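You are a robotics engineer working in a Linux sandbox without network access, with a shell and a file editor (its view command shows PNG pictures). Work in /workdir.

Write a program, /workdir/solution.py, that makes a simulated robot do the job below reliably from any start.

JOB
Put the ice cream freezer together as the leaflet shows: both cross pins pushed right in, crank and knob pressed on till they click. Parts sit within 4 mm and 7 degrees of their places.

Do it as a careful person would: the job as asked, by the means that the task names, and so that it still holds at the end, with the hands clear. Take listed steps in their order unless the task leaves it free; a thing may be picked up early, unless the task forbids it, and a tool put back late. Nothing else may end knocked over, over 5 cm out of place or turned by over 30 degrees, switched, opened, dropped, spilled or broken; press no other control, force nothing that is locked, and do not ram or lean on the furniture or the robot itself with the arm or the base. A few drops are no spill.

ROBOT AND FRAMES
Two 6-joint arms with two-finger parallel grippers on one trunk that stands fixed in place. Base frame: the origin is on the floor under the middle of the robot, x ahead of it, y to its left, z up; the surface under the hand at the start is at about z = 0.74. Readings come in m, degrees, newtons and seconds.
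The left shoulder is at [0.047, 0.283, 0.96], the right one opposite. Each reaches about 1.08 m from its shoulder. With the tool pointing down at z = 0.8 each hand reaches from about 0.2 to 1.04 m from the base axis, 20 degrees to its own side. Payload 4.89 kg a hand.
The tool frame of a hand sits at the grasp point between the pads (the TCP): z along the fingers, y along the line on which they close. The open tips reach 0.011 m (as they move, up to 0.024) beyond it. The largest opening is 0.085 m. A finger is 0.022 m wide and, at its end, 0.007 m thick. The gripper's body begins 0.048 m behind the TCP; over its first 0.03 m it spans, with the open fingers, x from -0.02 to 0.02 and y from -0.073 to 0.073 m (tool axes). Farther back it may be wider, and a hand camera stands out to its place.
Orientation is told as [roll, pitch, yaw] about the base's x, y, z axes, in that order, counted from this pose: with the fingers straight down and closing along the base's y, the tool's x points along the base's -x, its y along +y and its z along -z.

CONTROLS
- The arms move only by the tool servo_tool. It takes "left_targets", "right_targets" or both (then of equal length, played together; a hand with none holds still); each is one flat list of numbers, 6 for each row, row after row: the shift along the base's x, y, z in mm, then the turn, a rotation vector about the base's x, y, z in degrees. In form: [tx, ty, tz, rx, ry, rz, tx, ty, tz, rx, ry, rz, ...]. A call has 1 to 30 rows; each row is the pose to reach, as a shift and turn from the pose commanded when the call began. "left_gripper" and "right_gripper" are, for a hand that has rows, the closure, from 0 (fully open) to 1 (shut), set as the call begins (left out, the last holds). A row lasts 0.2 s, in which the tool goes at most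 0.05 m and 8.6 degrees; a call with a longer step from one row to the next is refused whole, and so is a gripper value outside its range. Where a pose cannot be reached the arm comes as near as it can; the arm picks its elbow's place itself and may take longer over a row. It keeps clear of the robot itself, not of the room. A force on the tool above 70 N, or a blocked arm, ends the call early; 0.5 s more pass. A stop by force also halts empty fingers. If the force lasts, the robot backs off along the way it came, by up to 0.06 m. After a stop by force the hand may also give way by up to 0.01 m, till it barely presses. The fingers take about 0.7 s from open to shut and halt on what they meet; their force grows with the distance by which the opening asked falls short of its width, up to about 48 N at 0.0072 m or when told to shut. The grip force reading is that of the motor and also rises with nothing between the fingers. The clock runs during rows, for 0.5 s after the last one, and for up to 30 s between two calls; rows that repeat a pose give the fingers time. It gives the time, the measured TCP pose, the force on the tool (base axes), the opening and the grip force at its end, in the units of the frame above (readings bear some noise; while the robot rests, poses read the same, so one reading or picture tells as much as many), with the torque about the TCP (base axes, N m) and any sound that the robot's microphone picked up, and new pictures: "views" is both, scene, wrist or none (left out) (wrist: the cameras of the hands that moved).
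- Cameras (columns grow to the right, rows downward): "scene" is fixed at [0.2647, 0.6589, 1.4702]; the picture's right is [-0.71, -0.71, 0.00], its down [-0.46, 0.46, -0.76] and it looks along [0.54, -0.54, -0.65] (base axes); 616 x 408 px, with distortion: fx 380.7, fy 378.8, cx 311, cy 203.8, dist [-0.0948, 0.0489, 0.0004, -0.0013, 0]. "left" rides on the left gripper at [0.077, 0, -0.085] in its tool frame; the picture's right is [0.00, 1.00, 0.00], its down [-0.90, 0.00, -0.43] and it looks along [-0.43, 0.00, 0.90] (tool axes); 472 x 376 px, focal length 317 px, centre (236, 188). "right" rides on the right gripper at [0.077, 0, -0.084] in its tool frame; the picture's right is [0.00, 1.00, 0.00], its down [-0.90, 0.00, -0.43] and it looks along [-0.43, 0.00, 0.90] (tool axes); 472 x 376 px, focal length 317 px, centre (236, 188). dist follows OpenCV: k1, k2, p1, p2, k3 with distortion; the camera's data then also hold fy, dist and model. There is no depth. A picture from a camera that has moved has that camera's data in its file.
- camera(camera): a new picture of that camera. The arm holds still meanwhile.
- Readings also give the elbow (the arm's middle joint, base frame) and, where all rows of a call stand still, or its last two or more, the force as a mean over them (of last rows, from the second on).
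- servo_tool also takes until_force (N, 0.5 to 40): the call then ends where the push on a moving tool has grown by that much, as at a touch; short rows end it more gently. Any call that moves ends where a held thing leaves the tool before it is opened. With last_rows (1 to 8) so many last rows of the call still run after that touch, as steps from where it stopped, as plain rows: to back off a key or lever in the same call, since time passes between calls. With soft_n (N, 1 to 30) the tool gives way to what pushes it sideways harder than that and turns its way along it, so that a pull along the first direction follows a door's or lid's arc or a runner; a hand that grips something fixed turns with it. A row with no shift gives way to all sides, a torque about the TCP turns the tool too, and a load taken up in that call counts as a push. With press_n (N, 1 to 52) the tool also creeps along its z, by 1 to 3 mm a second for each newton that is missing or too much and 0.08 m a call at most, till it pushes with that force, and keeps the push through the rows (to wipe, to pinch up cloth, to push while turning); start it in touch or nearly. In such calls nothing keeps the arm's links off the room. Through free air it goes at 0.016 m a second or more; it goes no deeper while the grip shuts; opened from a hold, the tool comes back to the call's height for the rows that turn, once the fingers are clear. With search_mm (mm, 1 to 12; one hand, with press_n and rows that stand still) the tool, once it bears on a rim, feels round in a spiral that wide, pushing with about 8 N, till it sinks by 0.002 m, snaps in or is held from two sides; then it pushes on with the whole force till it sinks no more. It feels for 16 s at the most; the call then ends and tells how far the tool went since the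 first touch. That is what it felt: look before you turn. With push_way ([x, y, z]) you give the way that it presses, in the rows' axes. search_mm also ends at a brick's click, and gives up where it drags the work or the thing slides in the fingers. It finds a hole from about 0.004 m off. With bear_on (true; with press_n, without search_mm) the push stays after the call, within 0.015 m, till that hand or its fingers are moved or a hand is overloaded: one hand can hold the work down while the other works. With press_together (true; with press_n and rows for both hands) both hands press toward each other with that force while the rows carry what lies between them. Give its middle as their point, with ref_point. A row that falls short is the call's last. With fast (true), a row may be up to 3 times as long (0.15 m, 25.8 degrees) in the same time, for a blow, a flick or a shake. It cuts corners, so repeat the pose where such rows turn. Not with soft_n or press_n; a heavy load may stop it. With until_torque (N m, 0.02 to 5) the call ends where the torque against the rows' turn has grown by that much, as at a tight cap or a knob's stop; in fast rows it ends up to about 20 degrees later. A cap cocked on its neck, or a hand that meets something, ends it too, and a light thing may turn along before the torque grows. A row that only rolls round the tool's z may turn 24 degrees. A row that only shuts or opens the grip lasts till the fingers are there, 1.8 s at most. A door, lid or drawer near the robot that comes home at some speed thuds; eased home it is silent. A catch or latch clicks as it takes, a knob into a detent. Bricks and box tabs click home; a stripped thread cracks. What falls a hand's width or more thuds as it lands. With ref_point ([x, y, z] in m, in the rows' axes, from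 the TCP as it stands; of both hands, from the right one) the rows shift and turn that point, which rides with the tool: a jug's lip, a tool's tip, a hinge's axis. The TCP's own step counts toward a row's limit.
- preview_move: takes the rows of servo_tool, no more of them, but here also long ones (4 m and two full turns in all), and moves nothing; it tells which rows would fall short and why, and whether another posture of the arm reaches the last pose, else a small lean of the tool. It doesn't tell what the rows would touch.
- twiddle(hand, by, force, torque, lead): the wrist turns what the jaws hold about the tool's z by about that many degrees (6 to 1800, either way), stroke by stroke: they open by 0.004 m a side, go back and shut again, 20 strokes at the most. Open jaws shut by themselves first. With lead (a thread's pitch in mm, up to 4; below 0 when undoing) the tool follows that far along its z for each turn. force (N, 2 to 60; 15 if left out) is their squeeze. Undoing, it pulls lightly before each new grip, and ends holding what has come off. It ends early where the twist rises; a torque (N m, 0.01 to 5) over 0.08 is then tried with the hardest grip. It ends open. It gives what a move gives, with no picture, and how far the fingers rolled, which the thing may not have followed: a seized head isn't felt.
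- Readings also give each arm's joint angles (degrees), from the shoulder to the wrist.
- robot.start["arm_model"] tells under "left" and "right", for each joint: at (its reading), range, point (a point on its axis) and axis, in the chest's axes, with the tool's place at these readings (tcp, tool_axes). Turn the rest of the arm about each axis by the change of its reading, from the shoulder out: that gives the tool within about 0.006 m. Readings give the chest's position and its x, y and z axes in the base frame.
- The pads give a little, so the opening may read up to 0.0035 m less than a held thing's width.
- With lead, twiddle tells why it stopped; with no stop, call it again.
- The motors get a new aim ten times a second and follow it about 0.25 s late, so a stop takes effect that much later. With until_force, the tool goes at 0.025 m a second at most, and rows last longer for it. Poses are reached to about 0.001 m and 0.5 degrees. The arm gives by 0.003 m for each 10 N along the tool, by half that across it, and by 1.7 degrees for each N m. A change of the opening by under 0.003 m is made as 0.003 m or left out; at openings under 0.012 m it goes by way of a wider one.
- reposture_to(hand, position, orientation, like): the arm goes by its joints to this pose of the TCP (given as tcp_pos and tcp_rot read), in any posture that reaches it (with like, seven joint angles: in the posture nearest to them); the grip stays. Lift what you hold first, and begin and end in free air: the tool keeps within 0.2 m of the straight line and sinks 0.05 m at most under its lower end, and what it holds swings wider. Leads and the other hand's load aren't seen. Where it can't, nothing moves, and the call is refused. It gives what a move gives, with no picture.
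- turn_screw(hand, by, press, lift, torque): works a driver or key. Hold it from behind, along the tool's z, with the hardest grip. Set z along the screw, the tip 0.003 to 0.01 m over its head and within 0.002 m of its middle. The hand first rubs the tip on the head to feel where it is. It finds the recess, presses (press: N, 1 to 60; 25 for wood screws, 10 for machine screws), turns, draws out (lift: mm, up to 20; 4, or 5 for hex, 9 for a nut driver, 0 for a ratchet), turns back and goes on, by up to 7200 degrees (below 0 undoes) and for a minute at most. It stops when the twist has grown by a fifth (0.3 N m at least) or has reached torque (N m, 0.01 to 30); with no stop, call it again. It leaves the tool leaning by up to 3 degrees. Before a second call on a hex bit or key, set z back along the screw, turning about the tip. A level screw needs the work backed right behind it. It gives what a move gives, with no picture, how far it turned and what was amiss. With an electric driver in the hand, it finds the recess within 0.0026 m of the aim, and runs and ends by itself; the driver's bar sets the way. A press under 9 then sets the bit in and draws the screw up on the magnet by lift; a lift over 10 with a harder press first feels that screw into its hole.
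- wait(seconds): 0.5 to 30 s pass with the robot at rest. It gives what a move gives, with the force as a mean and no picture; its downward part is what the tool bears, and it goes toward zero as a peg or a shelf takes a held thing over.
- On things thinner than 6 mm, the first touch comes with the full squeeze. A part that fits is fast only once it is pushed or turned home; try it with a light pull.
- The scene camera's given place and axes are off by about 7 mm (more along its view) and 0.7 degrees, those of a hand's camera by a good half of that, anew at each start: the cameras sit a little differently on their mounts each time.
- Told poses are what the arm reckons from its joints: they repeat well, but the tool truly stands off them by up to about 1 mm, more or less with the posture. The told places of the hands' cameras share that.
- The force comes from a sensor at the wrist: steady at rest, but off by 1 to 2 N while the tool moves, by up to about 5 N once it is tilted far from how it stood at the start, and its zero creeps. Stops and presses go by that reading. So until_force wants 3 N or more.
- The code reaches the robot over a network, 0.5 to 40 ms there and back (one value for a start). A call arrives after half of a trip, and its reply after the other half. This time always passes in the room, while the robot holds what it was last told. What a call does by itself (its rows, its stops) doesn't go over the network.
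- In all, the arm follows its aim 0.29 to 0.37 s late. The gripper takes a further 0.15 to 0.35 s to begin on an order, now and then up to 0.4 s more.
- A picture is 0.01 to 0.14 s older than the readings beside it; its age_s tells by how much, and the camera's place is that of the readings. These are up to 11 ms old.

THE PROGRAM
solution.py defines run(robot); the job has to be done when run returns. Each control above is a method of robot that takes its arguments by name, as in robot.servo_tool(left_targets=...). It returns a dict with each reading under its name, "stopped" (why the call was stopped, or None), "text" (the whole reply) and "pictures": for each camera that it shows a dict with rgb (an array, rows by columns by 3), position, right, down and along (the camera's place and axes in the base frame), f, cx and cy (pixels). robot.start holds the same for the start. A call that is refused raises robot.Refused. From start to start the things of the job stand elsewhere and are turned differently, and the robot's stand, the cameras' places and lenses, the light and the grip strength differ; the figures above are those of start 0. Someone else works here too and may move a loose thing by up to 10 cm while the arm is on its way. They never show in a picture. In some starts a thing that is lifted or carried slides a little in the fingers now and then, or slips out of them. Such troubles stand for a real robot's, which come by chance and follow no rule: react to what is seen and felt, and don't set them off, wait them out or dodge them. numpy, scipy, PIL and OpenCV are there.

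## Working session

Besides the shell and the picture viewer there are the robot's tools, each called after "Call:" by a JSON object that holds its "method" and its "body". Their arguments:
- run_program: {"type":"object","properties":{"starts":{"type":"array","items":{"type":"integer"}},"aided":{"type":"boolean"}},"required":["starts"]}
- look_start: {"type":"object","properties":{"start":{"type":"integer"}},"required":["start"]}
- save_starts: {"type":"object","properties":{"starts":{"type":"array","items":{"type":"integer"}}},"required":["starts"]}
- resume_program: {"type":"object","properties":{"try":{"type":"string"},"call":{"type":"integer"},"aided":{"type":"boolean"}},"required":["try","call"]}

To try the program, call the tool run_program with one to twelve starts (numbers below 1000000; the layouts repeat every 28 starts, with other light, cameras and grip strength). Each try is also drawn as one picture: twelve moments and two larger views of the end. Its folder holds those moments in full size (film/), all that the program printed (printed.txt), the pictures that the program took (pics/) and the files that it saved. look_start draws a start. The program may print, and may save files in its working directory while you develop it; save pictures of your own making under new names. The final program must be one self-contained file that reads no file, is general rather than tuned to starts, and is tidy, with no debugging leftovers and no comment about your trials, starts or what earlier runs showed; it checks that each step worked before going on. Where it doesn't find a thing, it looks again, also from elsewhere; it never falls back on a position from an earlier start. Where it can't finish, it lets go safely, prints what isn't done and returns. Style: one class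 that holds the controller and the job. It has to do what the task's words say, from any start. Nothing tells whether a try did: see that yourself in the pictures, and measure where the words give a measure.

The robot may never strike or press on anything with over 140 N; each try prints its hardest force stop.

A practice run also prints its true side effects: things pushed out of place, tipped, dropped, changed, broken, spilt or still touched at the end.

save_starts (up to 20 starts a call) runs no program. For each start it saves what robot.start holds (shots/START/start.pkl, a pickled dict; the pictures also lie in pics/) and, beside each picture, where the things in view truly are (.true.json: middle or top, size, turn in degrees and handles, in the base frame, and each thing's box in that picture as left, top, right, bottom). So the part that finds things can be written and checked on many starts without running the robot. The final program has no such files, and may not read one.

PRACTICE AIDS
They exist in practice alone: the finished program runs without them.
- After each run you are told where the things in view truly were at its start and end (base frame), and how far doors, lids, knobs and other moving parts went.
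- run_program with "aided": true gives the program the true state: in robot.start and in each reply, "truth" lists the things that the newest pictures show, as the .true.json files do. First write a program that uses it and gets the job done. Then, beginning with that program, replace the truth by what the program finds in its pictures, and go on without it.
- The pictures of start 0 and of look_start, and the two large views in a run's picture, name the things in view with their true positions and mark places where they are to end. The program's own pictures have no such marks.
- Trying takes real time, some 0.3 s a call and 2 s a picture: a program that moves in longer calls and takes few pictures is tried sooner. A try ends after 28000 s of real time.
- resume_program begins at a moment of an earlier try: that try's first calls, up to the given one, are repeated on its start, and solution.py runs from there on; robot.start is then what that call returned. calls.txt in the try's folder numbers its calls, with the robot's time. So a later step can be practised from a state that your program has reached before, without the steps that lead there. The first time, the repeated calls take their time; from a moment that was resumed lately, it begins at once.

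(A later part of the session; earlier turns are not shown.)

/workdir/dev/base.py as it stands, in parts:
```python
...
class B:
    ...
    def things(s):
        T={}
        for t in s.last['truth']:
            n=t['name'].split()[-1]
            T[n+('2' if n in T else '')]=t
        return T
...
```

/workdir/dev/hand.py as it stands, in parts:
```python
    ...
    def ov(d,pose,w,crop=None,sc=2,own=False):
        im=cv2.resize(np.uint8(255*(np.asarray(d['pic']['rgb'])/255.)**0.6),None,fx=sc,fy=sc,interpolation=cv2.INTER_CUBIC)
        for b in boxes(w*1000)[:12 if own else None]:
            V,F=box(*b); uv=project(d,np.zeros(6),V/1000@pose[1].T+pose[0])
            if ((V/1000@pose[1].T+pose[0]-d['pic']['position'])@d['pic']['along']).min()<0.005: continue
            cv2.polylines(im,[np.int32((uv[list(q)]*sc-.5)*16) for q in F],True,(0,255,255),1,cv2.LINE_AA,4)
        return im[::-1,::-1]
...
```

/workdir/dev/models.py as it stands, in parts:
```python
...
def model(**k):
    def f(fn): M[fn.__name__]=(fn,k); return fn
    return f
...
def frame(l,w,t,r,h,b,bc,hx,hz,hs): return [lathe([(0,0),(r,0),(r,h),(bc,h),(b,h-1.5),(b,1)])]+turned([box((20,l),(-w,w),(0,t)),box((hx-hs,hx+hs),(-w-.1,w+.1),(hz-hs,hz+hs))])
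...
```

View /workdir/dev/v.png

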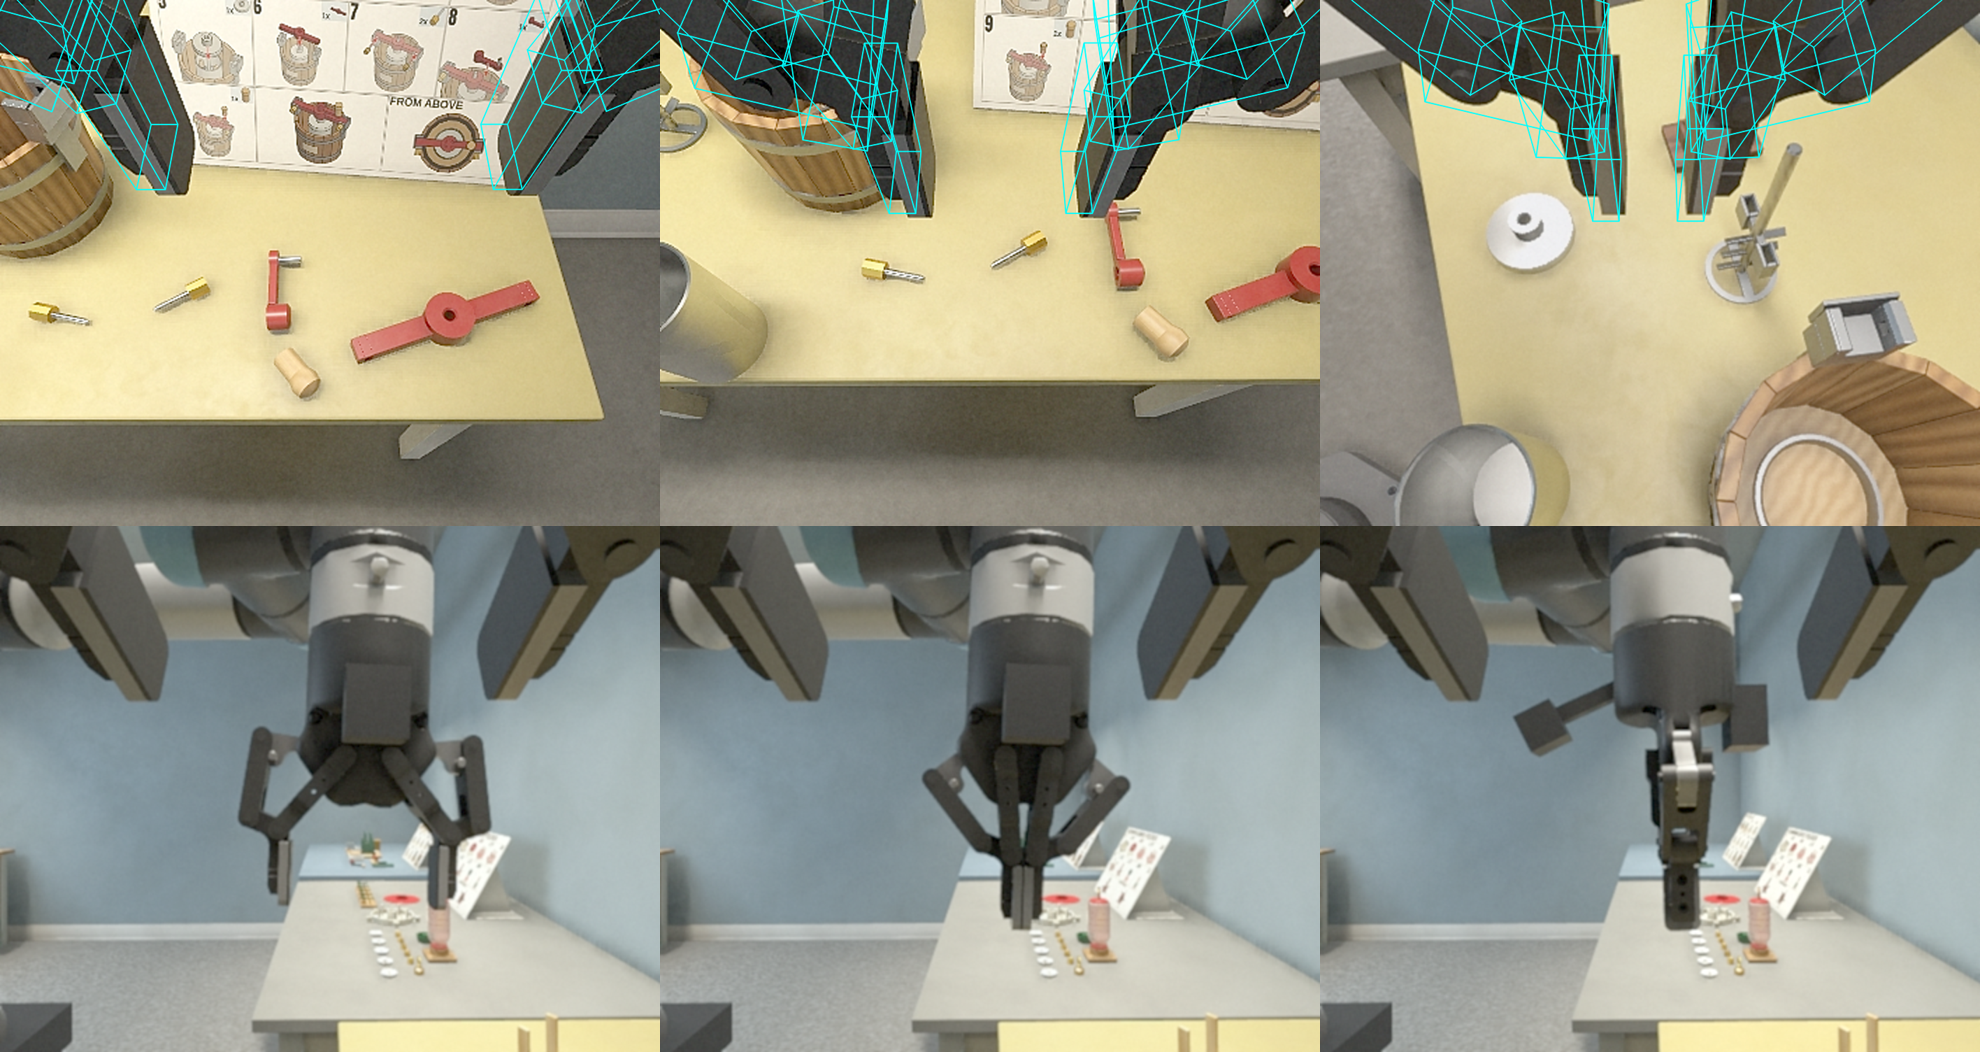

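```bash
mkdir -p /workdir/src; cd /workdir/src; cat > a_head.py <<'E'
"""Assembles the ice cream freezer with two arms and their hand cameras.

Parts are found by matching models of them to the pictures. Every grasp is
chosen so that the part can also be set in its place with it; a part that lies
badly for that is first set down another way. Poses are 4 x 4 matrices in
metres, the models' dimensions are in millimetres and angles are in degrees.
"""
from functools import lru_cache
from itertools import product
from types import SimpleNamespace

import cv2
import numpy as np
from scipy.spatial import cKDTree
from scipy.spatial.transform import Rotation

TABLE = 0.74
UP = np.array([0.0, 0.0, 1.0])
SIDE = {'left': 1, 'right': -1}
MAX_OPENING = 0.0853


# ---------------------------------------------------------------- poses

def unit(v):
    return np.asarray(v, float) / np.linalg.norm(v, axis=-1, keepdims=True)


def sin(angle):
    return np.sin(np.radians(angle))


def cos(angle):
    return np.cos(np.radians(angle))


def pose(position=(0, 0, 0), rotation=np.eye(3)):
    T = np.eye(4)
    T[:3, :3], T[:3, 3] = rotation, position
    return T


def turn(x=0.0, y=0.0, z=0.0):
    """The pose turned by this rotation vector."""
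    return pose(rotation=cv2.Rodrigues(np.radians(np.array([x, y, z], float)))[0])


def mm(x=0.0, y=0.0, z=0.0):
    return pose(np.array([x, y, z]) / 1000)


def inverse(T):
    return pose(-T[:3, 3] @ T[:3, :3], T[:3, :3].T)


def apply(T, points):
    return np.asarray(points) @ T[:3, :3].T + T[:3, 3]


def shifted(T, shift):
    return pose(T[:3, 3] + shift, T[:3, :3])


def difference(T, origin):
    """Shift (mm) and rotation vector, in base axes, that lead from origin to T."""
    spin = Rotation.from_matrix(T[:3, :3] @ origin[:3, :3].T).as_rotvec(degrees=True)
    return np.r_[(T[:3, 3] - origin[:3, 3]) * 1000, spin]


def stepped(T, step):
    """The converse of difference."""
    return pose(T[:3, 3] + step[:3] / 1000, turn(*step[3:])[:3, :3] @ T[:3, :3])


def gap(T, other):
    """Distance (mm) and angle between two poses."""
    return np.linalg.norm(difference(T, other).reshape(2, 3), axis=1)


DOWN = pose(rotation=np.diag([-1.0, 1.0, -1.0]))


def tool_pose(position, yaw=0.0, tilt=0.0):
    """Fingers down, swung forward by tilt, then turned by yaw."""
    return pose(position) @ turn(z=yaw) @ turn(y=-tilt) @ DOWN


E
cat > b_models.py <<'E'
# ---------------------------------------------------------------- models

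RED, BRASS, BEECH, OAK, WALNUT, PAPER, GREY, STEEL, BLACK = range(9)


def lathe(material, profile, sides=32, phase=0.0, at=np.eye(4)):
    """A solid of revolution from a counter-clockwise (radius, height) outline."""
    angles = (np.arange(sides) + phase) * 360 / sides
    corners = np.array([[r * cos(a), r * sin(a), z] for r, z in profile for a in angles])
    faces = [(i + j, i + (j + 1) % sides, i + sides + (j + 1) % sides, i + sides + j)
             for i in range(0, len(corners) - sides, sides) for j in range(sides)]
    return apply(at, corners / 1000)[np.array(faces)], material


def box(material, x, y, z, at=np.eye(4)):
    corners = np.array(list(product(sorted(x), sorted(y), sorted(z))))
    faces = [(0, 1, 3, 2), (4, 6, 7, 5), (0, 4, 5, 1), (2, 3, 7, 6), (0, 2, 6, 4), (1, 5, 7, 3)]
    return apply(at, corners / 1000)[np.array(faces)], material


def twice(*solids):
    """The solids and their copies half a turn round."""
    return list(solids) + [(faces * [-1, -1, 1], material) for faces, material in solids]


def make_shape(solids, rests=(np.eye(4),), period=360, anchor=(0, 0, 0), spacing=0.002):
    """Edge and surface samples of a model.

    rests: the ways it can lie on a table. period: the turn about z after which
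    it looks the same, 0 if round. anchor: a spot in its main material.
    """
    faces = np.concatenate([f for f, _ in solids])
    materials = np.concatenate([[m] * len(f) for f, m in solids])
    normals = unit(np.cross(faces[:, 2] - faces[:, 0], faces[:, 3] - faces[:, 1]))
    shared, edges, surface = {}, [], []
    for i, face in enumerate(faces):
        sides = np.roll(face, -1, 0) - face
        lengths = np.linalg.norm(sides, axis=1)
        for start, side, length in zip(face, sides, lengths):
            key = tuple(sorted(map(tuple, np.round([start, start + side], 6))))
            if length > 1e-6 and shared.setdefault(key, i) != i:
                n = max(1, int(length / spacing))
                edges += [(*(start + side * (k + 0.5) / n), *(side / n), i, shared[key]) for k in range(n)]
        n, m = np.ceil(np.maximum(lengths[:2], lengths[2:]) / (2.5 * spacing)).astype(int)
        for u, v in product((np.arange(n) + 0.5) / n, (np.arange(m) + 0.5) / m):
            surface.append((*(np.array([1 - u, u, u, 1 - u]) * [1 - v, 1 - v, v, v] @ face), i))
    edges, surface = np.array(edges), np.array(surface)
    between, on_face = edges[:, 6:].astype(int), surface[:, 3].astype(int)
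    sharp = np.prod(normals[between], axis=1).sum(1) < 0.85
    corners = np.unique(faces.reshape(-1, 3).round(6), axis=0)
    cloud = np.vstack([edges[sharp, :3], surface[:, :3]])
    cloud = cloud[np.unique((cloud / (1.5 * spacing)).round(), axis=0, return_index=True)[1]]
    middle = (corners.min(0) + corners.max(0)) / 2
    return SimpleNamespace(
        solids=solids, faces=faces, normals=normals, corners=corners, cloud=cloud, middle=middle,
        radius=np.linalg.norm(corners - middle, axis=1).max(),
        edge=edges[:, :3], along=edges[:, 3:6], between=between, sharp=sharp,
        skin=surface[:, :3], skin_normal=normals[on_face], skin_material=materials[on_face],
        rests=[shifted(rest, -UP * apply(rest, corners)[:, 2].min()) for rest in rests],
        period=period, anchor=np.array(anchor) / 1000, material=solids[0][1], sights={})


def tub_solids():
    def wall(z):
        return 77.7 + 11.4 * z / 135.2

    def band(material, low, high):
        outline = [(wall(low), low), (wall(low) + 0.7, low), (wall(high) + 0.7, high), (wall(high), high)]
        return lathe(material, outline, 16, 0.5)

    staves = [(0, 0), (wall(0), 0), (wall(135.2), 135.2), (wall(135.2) - 10, 135.2), (wall(14) - 10, 14), (0, 14)]
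    return [lathe(OAK, staves, 16, 0.5), lathe(STEEL, [(46, 14), (46, 25), (42.5, 25), (42.5, 14)]),
            band(STEEL, 20.6, 34.6), band(STEEL, 101.6, 114.7)] + twice(
        box(STEEL, (77, 99.3), (-20.5, 20.5), (136, 158)), box(STEEL, (99.3, 104), (-20.5, 20.5), (150, 176)),
        box(STEEL, (77, 99.3), (13, 20.5), (158, 176)), box(STEEL, (77, 99.3), (-20.5, -13), (158, 176)),
        box(STEEL, (84.7, 91.7), (20.45, 20.55), (162.8, 169.8)),
        box(STEEL, (84.7, 91.7), (-20.55, -20.45), (162.8, 169.8)),
        box(STEEL, (88, 92.4), (-12, 12), (102, 136)))


def dasher_solids():
    return [lathe(STEEL, [(28.8, 0), (34, 0), (34, 4.5), (28.8, 4.5), (28.8, 0)]),
            lathe(STEEL, [(4.9, 4.5), (4.9, 179), (3.4, 182), (0, 182)], 24),
            box(STEEL, (-28.8, 28.8), (-4.9, 4.9), (0, 4.5)), box(STEEL, (-13, 13), (-3, 3), (68, 79))] + twice(
        box(STEEL, (13, 15.5), (-6.4, 6.4), (60, 84)), box(STEEL, (31, 33.5), (-6.4, 6.4), (60, 84)),
        box(STEEL, (15.5, 31), (4.2, 6.4), (60, 84)), box(STEEL, (15.5, 31), (-6.4, -4.2), (60, 84)))


@lru_cache(None)
def shape_of(kind):
    upright, lying, inverted = np.eye(4), turn(x=90), turn(x=180)
    if kind == 'tub':
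        return make_shape(tub_solids(), period=180, anchor=(0, 0, 100), spacing=0.0025)
    if kind == 'can':
        return make_shape([lathe(GREY, [(39, 116), (36, 116), (36, 4), (0, 4)], 48),
                           lathe(STEEL, [(0, 0), (39, 0), (39, 116), (38.9, 116)], 48)],
                          (upright, lying, inverted), 0, (0, 0, 116))
    if kind == 'dasher':
        return make_shape(dasher_solids(), [upright] + [turn(x=99.7) @ turn(z=a) for a in (0, 30, 60, 120, 150)]
                          + [turn(x=90) @ turn(z=90)], 180, (0, 0, 70))
    if kind == 'paddle':
        return make_shape([box(BEECH, (-7, 7), (-3, 3), (0, 100))], (lying, turn(y=90), upright), 180, (0, 0, 50))
    if kind == 'lid':
        outline = [(0, 0), (42.5, 0), (42.5, 12.5), (14.8, 12.5), (14.8, 32), (7.2, 32), (5.3, 30), (5.3, 12)]
        return make_shape([lathe(STEEL, outline, 48)], (upright, inverted), 0, (0, 0, 12))
    if kind == 'frame':
        hub = lathe(RED, [(0, 0), (23.9, 0), (23.9, 24), (7.4, 24), (5.3, 22), (5.3, 1)])
        return make_shape([hub] + twice(box(RED, (21.4, 99), (-10.7, 10.7), (0, 15.5)),
                                        box(RED, (84.4, 91.9), (-10.75, 10.75), (4.3, 11.7))),
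                          (upright, inverted, turn(y=7.7) @ lying), 180, (0, 0, 16))
    if kind == 'pin':
        return make_shape([lathe(BRASS, [(0, -20), (9, -20), (9, 0), (0, 0)], 8, 0.5),
                           lathe(STEEL, [(2.7, 0), (2.7, 34.6), (0.9, 38), (0, 38)], 16)],
                          (lying, upright), 45, (0, 0, -10))
    if kind == 'crank':
        hub = [(5.2, 15), (5.2, 1.5), (6.7, 0), (12.7, 0), (12.7, 20), (8, 24), (0, 24)]
        return make_shape([lathe(RED, hub), box(RED, (11.2, 56.7), (-6, 6), (0.2, 8.6)),
                           lathe(RED, [(0, 0), (11, 0), (11, 9), (0, 9)], 24, at=mm(x=66)),
                           lathe(STEEL, [(3.8, 9), (3.8, 33), (0, 33)], 16, at=mm(x=66))],
                          (upright, turn(y=1.5) @ lying, turn(y=1.5) @ turn(x=-90)), anchor=(0, 0, 10))
    if kind == 'knob':
        outline = [(4.2, 15), (4.2, 1.2), (5.4, 0), (11, 0), (11, 22), (14, 33), (12, 41), (6, 45), (0, 45)]
        return make_shape([lathe(BEECH, outline, 24)], (turn(x=84.8), upright), 0, (0, 0, 25))
    if kind == 'holder':
        return make_shape([box(WALNUT, (-29.5, 29.5), (-50, 50), (0, 14))]
                          + twice(box(WALNUT, (-12.6, 12.6), (19.5, 36.5), (14, 35.5))), period=180, anchor=(0, 0, 14))
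    if kind == 'leaflet':
        return make_shape([box(PAPER, (-210, 210), (0, 3), (0, 305), turn(x=-30))],
                          anchor=(0, 25, 43), spacing=0.005)
    raise KeyError(kind)


def fingertip(opening):
    """How far the fingertips reach beyond the TCP at this opening."""
    return np.sqrt(0.0575 ** 2 - (opening / 2 - 0.0057) ** 2) - 0.033


@lru_cache(None)
def hand_boxes(opening_mm):
    """The hand in its tool frame as (x, y, z spans, pose); the two pads come first."""
    def link(start, end, half_width):
        dy, dz = np.subtract(end, start)
        return ((-half_width, half_width), (-6, 6), (-6, np.hypot(dy, dz) + 6),
                mm(0, *start) @ turn(x=-np.degrees(np.arctan2(dy, dz))))

    inner, tip, level = opening_mm / 2, 1000 * fingertip(opening_mm / 1000), np.eye(4)
    drive = 46 * (1 - opening_mm / 85.4) - 11
    knuckle, wrist = (30.6 + 32 * cos(drive), -83.5 + 32 * sin(drive)), (inner + 7.5, tip - 44.5)
    heel = (inner + 25.5, tip - 51)
    finger = [((-11, 11), (inner, inner + 7.5), (tip - 37.5, tip), level),
              ((-8, 8), (inner + 7, inner + 14), (tip - 40, tip - 7), level),
              link(wrist, heel, 14), link((13.2, -77.5), wrist, 19.5), link(knuckle, heel, 14),
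              link((30.6, -83.5), knuckle, 7)]
    body = [((-20, 20), (-36, 36), (-90, -65), level), ((-36, 36), (-43, 43), (-115, -88), level),
            ((-39, 39), (-39, 39), (-200, -105), level), ((-56, -30), (-21, 21), (-126, -80), level),
            ((-15, 15), (-15, 15), (-28, 2), mm(77, 0, -85) @ turn(y=-25.5)),
            ((30, 90), (-8, 8), (-128, -100), level)]
    return [(x, y, z, side @ at) for x, y, z, at in finger for side in (level, turn(z=180))] + body


@lru_cache(None)
def pads_shape(opening_mm):
    inner, tip = opening_mm / 2, 1000 * fingertip(opening_mm / 1000)
    return make_shape(twice(box(BLACK, (-11, 11), (inner, inner + 7.5), (tip - 37.5, tip))), spacing=0.001)


def hidden(shape, eye, points):
    """Which points the shape hides from the eye, all in the shape's own frame."""
    rays, faces = points - eye, shape.faces - eye
    depth = (faces[:, 0] * shape.normals).sum(1)
    front = depth < 0
    faces, reach = faces[front], 1 - 0.0006 / np.linalg.norm(rays, axis=1, keepdims=True)
    covered = rays * reach @ shape.normals[front].T < depth[front]
    for wall in np.cross(faces, np.roll(faces, -1, 1)).transpose(1, 0, 2):
        covered &= rays @ wall.T <= 1e-14
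    return covered.any(1)


def in_sight(shape, eye):
    """Visible edge samples, which of them are outline, and some visible surface samples."""
    facing = np.einsum('ij,ikj->ik', shape.edge - eye, shape.normals[shape.between]) < 0
    outline = facing[:, 0] != facing[:, 1]
    edge = np.flatnonzero(outline | shape.sharp & facing[:, 0])
    edge = edge[~hidden(shape, eye, shape.edge[edge])]
    skin = thinned(np.flatnonzero((unit(eye - shape.skin) * shape.skin_normal).sum(1) > 0.3), 200)
    return edge, outline[edge], skin[~hidden(shape, eye, shape.skin[skin])]


def roughly_in_sight(shape, eye):
    """As in_sight, but remembered for similar viewpoints."""
    offset = eye - shape.middle
    key = (*np.round(unit(offset) * 6), round(2 * np.log(np.linalg.norm(offset))))
    if key not in shape.sights:
        shape.sights[key] = in_sight(shape, eye)
    return shape.sights[key]


def thinned(items, count):
    """At most count of the items, evenly scattered."""
    if len(items) <= count:
        return items
    return items[(np.arange(count) * 0.618034 % 1 * len(items)).astype(int)]


E
cat > c_vision.py <<'E'
# ---------------------------------------------------------------- vision

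ORIENTATIONS = 8
ON_TABLE = np.array([30, 30, 0.5, 0.3, 0.3, 30])


def blur(image, sigma):
    return cv2.GaussianBlur(image, (0, 0), sigma)


def ramp(value, none, full):
    return np.clip((value - none) / (full - none), 0, 1)


def colour_maps(rgb):
    """For each material, how like it each pixel is; last, how like the table."""
    smooth = blur(rgb, 0.8)
    red, green, blue = np.log(smooth + 12).transpose(2, 0, 1)
    warm, cold = red - green, blue - green
    yellow = (abs(warm - 0.08) < 0.12) & (cold < -0.28) & (cold > -0.9) & (smooth[..., 1] > 60)
    table_warm, table_cold = (np.median(warm[yellow]), np.median(cold[yellow])) if yellow.mean() > 0.02 else (0.09, -0.6)
    warm, tint = warm - table_warm, cold / table_cold
    maps = np.zeros((BLACK + 2, *warm.shape), np.float32)
    maps[RED] = ramp(warm, 0.4, 0.6) * ramp(tint, 0.9, 0.6)
    maps[BRASS] = ramp(tint, 1.3, 1.7) * ramp(warm, 0.0, 0.06) * ramp(warm, 0.5, 0.35)
    maps[BEECH] = ramp(warm, 0.06, 0.12) * ramp(warm, 0.45, 0.32) * ramp(tint, 0.4, 0.6) * ramp(tint, 1.5, 1.2)
    maps[OAK] = ramp(warm, 0.08, 0.16) * ramp(warm, 0.8, 0.6) * ramp(tint, 0.5, 0.7)
    maps[WALNUT] = ramp(warm, 0.08, 0.2) * ramp(warm, 0.7, 0.55) * ramp(tint, 0.9, 0.6)
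    maps[GREY] = maps[STEEL] = ramp(tint, 0.6, 0.35) * ramp(warm, 0.15, 0.05)
    maps[PAPER] = maps[GREY] * ramp(smooth[..., 1], 50, 90)
    maps[BLACK] = 1
    maps[-1] = ramp(abs(warm), 0.12, 0.07) * ramp(abs(tint - 1), 0.45, 0.3)
    return maps


def make_view(picture, hand, tool, opening):
    """A hand camera's picture, with what the matching needs."""
    rgb = np.asarray(picture['rgb'], np.float32)
    red, green, blue = np.sqrt(rgb + 8).transpose(2, 0, 1)
    image = np.dstack([blur((red + green + blue) / 1.7, 0.6), blur(2.5 * (red - green), 0.9), blur(blue - green, 0.9)])
    dy, dx = np.gradient(image, axis=(0, 1))
    told = pose(picture['position'], np.stack([picture['right'], picture['down'], picture['along']], 1))
    told[:3, :3] = Rotation.from_matrix(told[:3, :3]).as_matrix()
    floor = max(0.08, 2 * np.median(np.sqrt((dx ** 2 + dy ** 2).sum(2))))
    return SimpleNamespace(hand=hand, tool=tool, opening=opening, told=told, camera=told, image=image, floor=floor,
                           colours=colour_maps(rgb), focal=picture['f'], free=None, evidence=None, rgb=rgb,
                           centre=np.array([picture['cx'], picture['cy']]) - 0.5)


def mount(view, correction):
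    """Applies a camera's mounting correction and masks the fingers."""
    view.camera = view.told @ correction
    fingers = np.zeros(view.image.shape[:2], np.uint8)
    for x, y, z, at in hand_boxes(round(view.opening * 1000))[:12]:
        paint(fingers, view, box(BLACK, x, y, z, at)[0], view.tool)
    view.free = cv2.dilate(fingers, np.ones((9, 9), np.uint8)) == 0
    view.free[[0, 1, -2, -1]] = view.free[:, [0, 1, -2, -1]] = False


def project(view, points):
    local = (points - view.camera[:3, 3]) @ view.camera[:3, :3]
    return local[..., :2] / np.maximum(local[..., 2:], 0.004) * view.focal + view.centre


def paint(mask, view, faces, T):
    points = apply(T, faces)
    ahead = ((points - view.camera[:3, 3]) @ view.camera[:3, 2]).max(1) > 0.02
    for polygon in project(view, points[ahead]):
        cv2.fillConvexPoly(mask, polygon.round().astype(np.int32), 1)


def pixel(view, spots):
    """Row and column of each spot; spots outside land on the picture's masked border."""
    rows, columns = view.free.shape
    return (np.clip(spots[..., 1] + 0.5, 0, rows - 1).astype(int),
            np.clip(spots[..., 0] + 0.5, 0, columns - 1).astype(int))


def unobstructed(view, points, others):
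    """Which points are in the picture and behind neither the fingers nor other things."""
    seen = view.free[pixel(view, project(view, points))]
    eye = view.camera[:3, 3]
    for other in others:
        rays, middle = points - eye, apply(other.pose, other.shape.middle) - eye
        nearest = rays * np.clip(rays @ middle / (rays * rays).sum(1), 0, 1)[:, None]
        near = np.flatnonzero(seen & (np.linalg.norm(nearest - middle, axis=1) < other.shape.radius))
        if len(near):
            back = inverse(other.pose)
            seen[near] = ~hidden(other.shape, apply(back, eye), apply(back, points[near]))
    return seen


def samples(view, shape, T, others):
    """The model's edge samples, their outline flags and its surface samples that this view shows."""
    if not view.free[pixel(view, project(view, apply(T, thinned(shape.cloud, 60))))].any():
        return np.zeros(0, int), np.zeros(0, bool), np.zeros(0, int)
    edge, outline, skin = in_sight(shape, apply(inverse(T), view.camera[:3, 3]))
    seen = unobstructed(view, apply(T, np.vstack([shape.edge[edge], shape.skin[skin]])), others)
    return edge[seen[:len(edge)]], outline[seen[:len(edge)]], skin[seen[len(edge):]]


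def measure_edges(view, points, along, reach):
    """Looks across each model edge for a picture edge, up to reach pixels away.

    Returns the edge's normal and length in the picture and the find's offset and strength.
    """
    spots = project(view, points)
    tangent = project(view, points + along) - spots
    length = np.linalg.norm(tangent, axis=1) + 1e-9
    tangent /= length[:, None]
    normal = tangent[:, ::-1] * [1, -1]
    steps = np.arange(-reach - 1, reach + 1.1, 0.5)
    profile = 0
    for aside in (-1.2, 0, 1.2):
        grid = ((spots + tangent * aside)[:, None] + normal[:, None] * steps[:, None]).astype(np.float32)
        profile = profile + cv2.remap(view.image, grid, None, cv2.INTER_LINEAR, borderMode=cv2.BORDER_REPLICATE) / 3
    slope = np.linalg.norm(profile[:, 2:] - profile[:, :-2], axis=2)
    before, peak, after, steps = slope[:, :-2], slope[:, 1:-1], slope[:, 2:], steps[2:-2]
    strength = ramp(peak, view.floor, view.floor + 0.3) * (peak > before) * (peak >= after)
    best = np.arange(len(spots)), (strength * peak ** 0.3 * np.exp(-2 * (steps / reach) ** 2)).argmax(1)
    bend = np.minimum(before[best] - 2 * peak[best] + after[best], -1e-6)
    return normal, length, steps[best[1]] + np.clip(0.25 * (before[best] - after[best]) / bend, -0.3, 0.3), strength[best]


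def edge_equations(view, shape, T, edge, reach):
    """Normal equations for a step of the shape (base axes) and of the camera (own axes)."""
    points = apply(T, shape.edge[edge])
    normal, length, offset, strength = measure_edges(view, points, shape.along[edge] @ T[:3, :3].T, reach)
    local = apply(inverse(view.camera), points)
    pull = view.focal * np.c_[normal, -(normal * local[:, :2]).sum(1) / local[:, 2]] / local[:, 2:]
    world = pull @ view.camera[:3, :3].T
    jacobian = np.hstack([world / 1000, np.radians(np.cross(points - T[:3, 3], world)),
                          -pull / 1000, -np.radians(np.cross(local, pull))])
    weighted = jacobian.T * strength * np.minimum(length, 6) / 3 / (1 + (offset / (0.3 * reach)) ** 2)
    return weighted @ jacobian, weighted @ offset


def fit(shape, T, views, others, spread=ON_TABLE, axes=np.eye(3), reaches=(6, 4, 2.5), prior=None):
    """Draws a pose onto the pictures' edges; spread is its freedom (mm, degrees) along the axes."""
    prior = T if prior is None else prior
    basis = np.kron(np.eye(2), axes)
    stiffness = basis / np.square(spread) @ basis.T
    for reach in reaches:
        edges = [samples(view, shape, T, others)[0] for view in views]
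        for _ in range(3):
            matrix, vector = stiffness + 0.2 * np.eye(6), stiffness @ difference(prior, T)
            for view, edge in zip(views, edges):
                if len(edge):
                    m, v = edge_equations(view, shape, T, edge, reach)
                    matrix, vector = matrix + m[:6, :6], vector + v[:6]
            T = stepped(T, np.linalg.solve(matrix, vector))
    return T


def coloured(shape, T, skin):
    """Polished steel mirrors the table, except where it faces up."""
    return skin[(shape.skin_material[skin] != STEEL) | (shape.skin_normal[skin] @ T[2, :3] > 0.7)]


def agreement(shape, T, views, others):
    """How well the pictures bear a pose out (0 to 1), and how many whole views of it they amount to."""
    edges, colours, amount = np.full(2, 1e-6), np.full(2, 1e-6), 0.0
    for view in views:
        edge, outline, skin = samples(view, shape, T, others)
        if len(edge) < 5:
            continue
        share = len(edge) / len(roughly_in_sight(shape, apply(inverse(T), view.camera[:3, 3]))[0])
        _, length, offset, strength = measure_edges(view, apply(T, shape.edge[edge]),
                                                    shape.along[edge] @ T[:3, :3].T, 3)
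        weight = length * np.where(outline, 1, 0.4)
        edges += weight @ (np.minimum(1, 3 * strength) * ramp(abs(offset), 2.2, 0.8)), weight.sum()
        skin = coloured(shape, T, skin)
        if len(skin):
            spots = pixel(view, project(view, apply(T, shape.skin[skin])))
            colours += weight.sum() * np.array([view.colours[(shape.skin_material[skin], *spots)].mean(), 1])
        amount += share
    return edges[0] / edges[1] * (0.5 + 0.5 * min(1, 1.3 * colours[0] / colours[1])) * (amount > 0), amount


def evidence_maps(view):
    """Per pixel, the vote for an edge of each direction and for each material."""
    if view.evidence is None:
        dy, dx = np.gradient(view.image, axis=(0, 1))
        power = (dx ** 2 + dy ** 2).sum(2) + 1e-9
        twist = ((dx + 1j * dy) ** 2).sum(2) / power
        strength = ramp(np.sqrt(power), view.floor, view.floor + 0.25)
        votes = []
        for k in range(ORIENTATIONS):
            aligned = ramp((twist * np.exp(-2j * np.pi * k / ORIENTATIONS)).real, 0.4, 0.9)
            votes.append(blur(cv2.dilate((aligned * strength).astype(np.float32), np.ones((3, 3), np.uint8)), 1.2))
        votes = np.array(votes) - 0.6 * np.mean(votes, 0) - 0.2
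        view.evidence = np.concatenate([votes, 0.5 * view.colours[:-1] - 0.25]).astype(np.float16)
    return view.evidence


def template(view, shape, T):
    """Points of the shape, from its anchor, with the evidence map and weight of each."""
    edge, _, skin = roughly_in_sight(shape, apply(inverse(T), view.camera[:3, 3]))
    edge, skin = thinned(edge, 70), thinned(coloured(shape, T, skin), 25)
    tangent = project(view, apply(T, shape.edge[edge] + shape.along[edge])) - project(view, apply(T, shape.edge[edge]))
    direction = np.round(np.arctan2(tangent[:, 0], -tangent[:, 1]) / np.pi * ORIENTATIONS).astype(int) % ORIENTATIONS
    points = (np.vstack([shape.edge[edge], shape.skin[skin]]) - shape.anchor) @ T[:3, :3].T
    weights = np.r_[np.full(len(edge), 1 / max(len(edge), 1)), np.full(len(skin), 1 / max(len(skin), 1))]
    return points, np.r_[direction, ORIENTATIONS + shape.skin_material[skin]], weights


def candidates(shape, rests, spots, views, others, level=TABLE, yaws=None, count=6):
    """The best-voted poses of a shape that rests with its anchor over one of the spots."""
    maps = []
    for view in views:
        taken = np.zeros(view.free.shape, np.uint8)
        for other in others:
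            paint(taken, view, other.shape.faces, other.pose)
        free = view.free & (cv2.dilate(taken, np.ones((5, 5), np.uint8)) == 0)
        hint = view.colours[shape.material] if shape.material < GREY else 1 - view.colours[-1]
        maps.append((evidence_maps(view) * free, cv2.dilate(blur(hint * free, 1), np.ones((7, 7), np.uint8))))
    found = []
    for rest in rests:
        anchors = np.c_[spots, np.full(len(spots), level + apply(rest, shape.anchor)[2])]
        hints = np.array([hint[pixel(view, project(view, anchors))] for view, (_, hint) in zip(views, maps)])
        anchors = anchors[hints.max(0) > 0.5]
        period = shape.period if abs(rest[2, 2]) > 0.99 else 360
        angles = np.arange(0, period or 1, np.clip(0.55 / shape.radius, 6, 15)) if yaws is None else yaws
        tiles = np.unique(anchors[:, :2] // 0.08, axis=0, return_inverse=True)[1].ravel()
        for tile in np.unique(tiles):
            here = anchors[tiles == tile]
            watching = [(view, evidence) for view, (evidence, _) in zip(views, maps)
                        if view.free[pixel(view, project(view, here))].any()]
            for angle in angles:
                T = pose(rotation=(turn(z=angle) @ rest)[:3, :3])
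                T = shifted(T, -apply(T, shape.anchor))
                votes = np.zeros(len(here))
                for view, evidence in watching:
                    points, channels, weights = template(view, shape, shifted(T, here.mean(0)))
                    votes += evidence[(channels, *pixel(view, project(view, here[:, None] + points)))] @ weights
                found.append((votes.max(), shifted(T, here[votes.argmax()])))
    best = []
    for votes, T in sorted(found, key=lambda f: -f[0]):
        if votes > 0 and all(np.linalg.norm(apply(T, shape.corners) - apply(B, shape.corners), axis=1).max() > 0.02
                             for B in best):
            best.append(T)
            if len(best) == count:
                break
    return best


def search(shape, rests, spots, views, others, **options):
    """The best fitting pose as (merit, agreement, pose), or None."""
    results = []
    for T in candidates(shape, rests, spots, views, others, **options):
        T = fit(shape, T, views, others)
        score, amount = agreement(shape, T, views, others)
        results.append((score * amount / (amount + 0.15), score, T))
    return max(results, key=lambda r: r[0], default=None)


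E
cat > /workdir/dev/lib.py <<'E'
import pickle,time,sys,glob,os
for _f in sorted(glob.glob('/workdir/src/[a-d]_*.py')): exec(compile(open(_f).read(),_f,'exec'))
from PIL import Image
np.set_printoptions(precision=3,suppress=True,linewidth=170)
def load(f): return pickle.load(open(f,'rb'))
def mkview(d):
    v=make_view(d['pic'],d['hand'],pose(*d['pose']),d.get('width',0.0853)); mount(v,np.eye(4)); return v
def truth(D):
    T={}
    for d in D:
        for t in d['truth']: T[t['name'].split()[-1],tuple(t['centre'])]=t
    return T
def truepose(kind,t):
    c=np.array(t['centre']); y=t['yaw']
    if kind=='pin': R=turn(z=y+180)@turn(x=90); return [shifted(R,np.r_[c[:2],0.7483]-R[:3,2]*0.009)]
    if kind=='crank':
        if t['tilt']<5: R=turn(z=y); return [shifted(R,np.r_[(c-apply(R,[0.032,0,0]))[:2],0.74])]
        return [shifted(R,np.r_[(c-apply(R,[0.032,0,0.0165]))[:2],0.7527]) for R in (turn(z=y)@turn(y=1.5)@turn(x=a) for a in (90,-90))]
    if kind=='knob' and t['tilt']>5: return [None]
    if kind=='leaflet': R=turn(z=y); return [shifted(R,np.r_[(c-apply(R,[0,0.077,0]))[:2],0.74])]
    return [shifted(turn(z=y),np.r_[c[:2],0.754 if kind=='paddle' else 0.74])]
def overlay(view,things,sc=2,crop=None,gamma=1):
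    im=cv2.resize(np.uint8(255*(view.rgb/255)**gamma),None,fx=sc,fy=sc,interpolation=cv2.INTER_CUBIC); U=[]
    for t in things:
        e,o,s=samples(view,t.shape,t.pose,[q for q in things if q is not t]) if not getattr(t,'own',0) else in_sight(t.shape,apply(inverse(t.pose),view.camera[:3,3]))
        uv=project(view,apply(t.pose,t.shape.edge[e])); U.append(uv)
        for u,v in uv:
            if abs(u)<2000 and abs(v)<2000: cv2.circle(im,(int(((u+.5)*sc-.5)*16),int(((v+.5)*sc-.5)*16)),10,(0,255,255),-1,cv2.LINE_AA,4)
    if crop:
        U=U[0]; c=np.clip((U.min(0)+U.max(0))/2 if len(U) else [236,188],np.array(crop)/2,np.array([472,376])-np.array(crop)/2); x,y=((c-np.array(crop)/2)*sc).astype(int)
        im=im[y:y+int(crop[1]*sc),x:x+int(crop[0]*sc)]
    return im[::-1,::-1].copy()
def montage(ims,cols=2,out='/workdir/dev/v.png'):
    ims=[Image.open(f) if isinstance(f,str) else Image.fromarray(f) for f in ims]
    w,h=max(i.size[0] for i in ims),max(i.size[1] for i in ims)
    M=Image.new('RGB',(w*cols,h*((len(ims)+cols-1)//cols)))
    for i,im in enumerate(ims): M.paste(im,((i%cols)*w,(i//cols)*h))
    M.save(out)
def thing(kind,T): return SimpleNamespace(kind=kind,shape=shape_of(kind),pose=T)
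def grid(x0,x1,y0,y1,s): return np.array(list(product(np.arange(x0,x1,s),np.arange(y0,y1,s))))
E
cd /workdir/dev; cat > t1.py <<'E'
from lib import *
for s in map(int,sys.argv[1:]):
    D=load(f'../runs/014_start{s}/views.pkl'); t0=time.time(); V=[mkview(d) for d in D]; TR=truth(D); known=[]
    print('start',s,'views',time.time()-t0,[round(float(v.floor),2) for v in V])
    for kind in 'leaflet tub can holder lid dasher frame crank pin pin knob'.split():
        t0=time.time(); sh=shape_of(kind); t1=time.time()
        rests=sh.rests if kind in('crank','knob') else sh.rests[:1]
        r=search(sh,rests,grid(0.55,1.15,-0.7,0.7,0.012 if kind=='leaflet' else 0.005),V,known)
        if r is None: print('  ',kind,'none'); continue
        known.append(thing(kind,r[2])); c=apply(r[2],sh.middle)
        e=min([(np.linalg.norm((c-t['centre'])[:2])*1000,t['yaw']) for (k,_),t in TR.items() if k==kind],default=(-1,0))
        print(f'   {kind:8s} merit {r[0]:.2f} score {r[1]:.2f} err {e[0]:.1f} yaw {np.degrees(np.arctan2(r[2][1,0],r[2][0,0])):.0f}/{e[1]}  t {t1-t0:.1f} {time.time()-t1:.1f}',c)
montage([overlay(V[k],known,1.3) for k in (0,2,3,5,7,9)],3)
E
OMP_NUM_THREADS=1 python3 t1.py 0
```

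```text
start 0 views 0.33971738815307617 [0.17, 0.19, 0.2, 0.22, 0.17, 0.32, 0.31, 0.3, 0.31, 0.3]
   leaflet  merit 0.66 score 0.72 err -1.0 yaw -79/0  t 0.0 9.7 [ 1.093 -0.23   0.873]
   tub      merit 0.54 score 0.58 err 1.9 yaw 57/56.0  t 0.1 8.8 [1.028 0.148 0.829]
   can      merit 0.63 score 0.65 err 2.3 yaw -2/-132.0  t 0.1 1.0 [0.714 0.324 0.801]
   holder   merit 0.56 score 0.59 err 4.9 yaw 100/-80.0  t 0.0 0.8 [0.942 0.385 0.759]
   lid      merit 0.75 score 0.79 err 4.2 yaw -2/10.0  t 0.0 1.2 [0.668 0.479 0.757]
   dasher   merit 0.68 score 0.70 err 2.0 yaw 17/-166.0  t 0.0 12.6 [0.758 0.116 0.833]
   frame    merit 0.53 score 0.55 err 0.9 yaw 79/-99.0  t 0.0 2.9 [ 0.922 -0.14   0.752]
   crank    merit 0.45 score 0.46 err 1.9 yaw 94/97.0  t 0.0 2.5 [ 0.845 -0.239  0.751]
   pin      merit 0.66 score 0.67 err 2.1 yaw -71/111.0  t 0.0 1.7 [ 0.812 -0.058  0.748]
   pin      merit 0.51 score 0.53 err 1.5 yaw 15/-168.0  t 0.0 0.9 [ 0.689 -0.103  0.748]
   knob     merit 0.53 score 0.55 err 731.7 yaw 100/3.0  t 0.0 1.3 [0.907 0.405 0.753]
```

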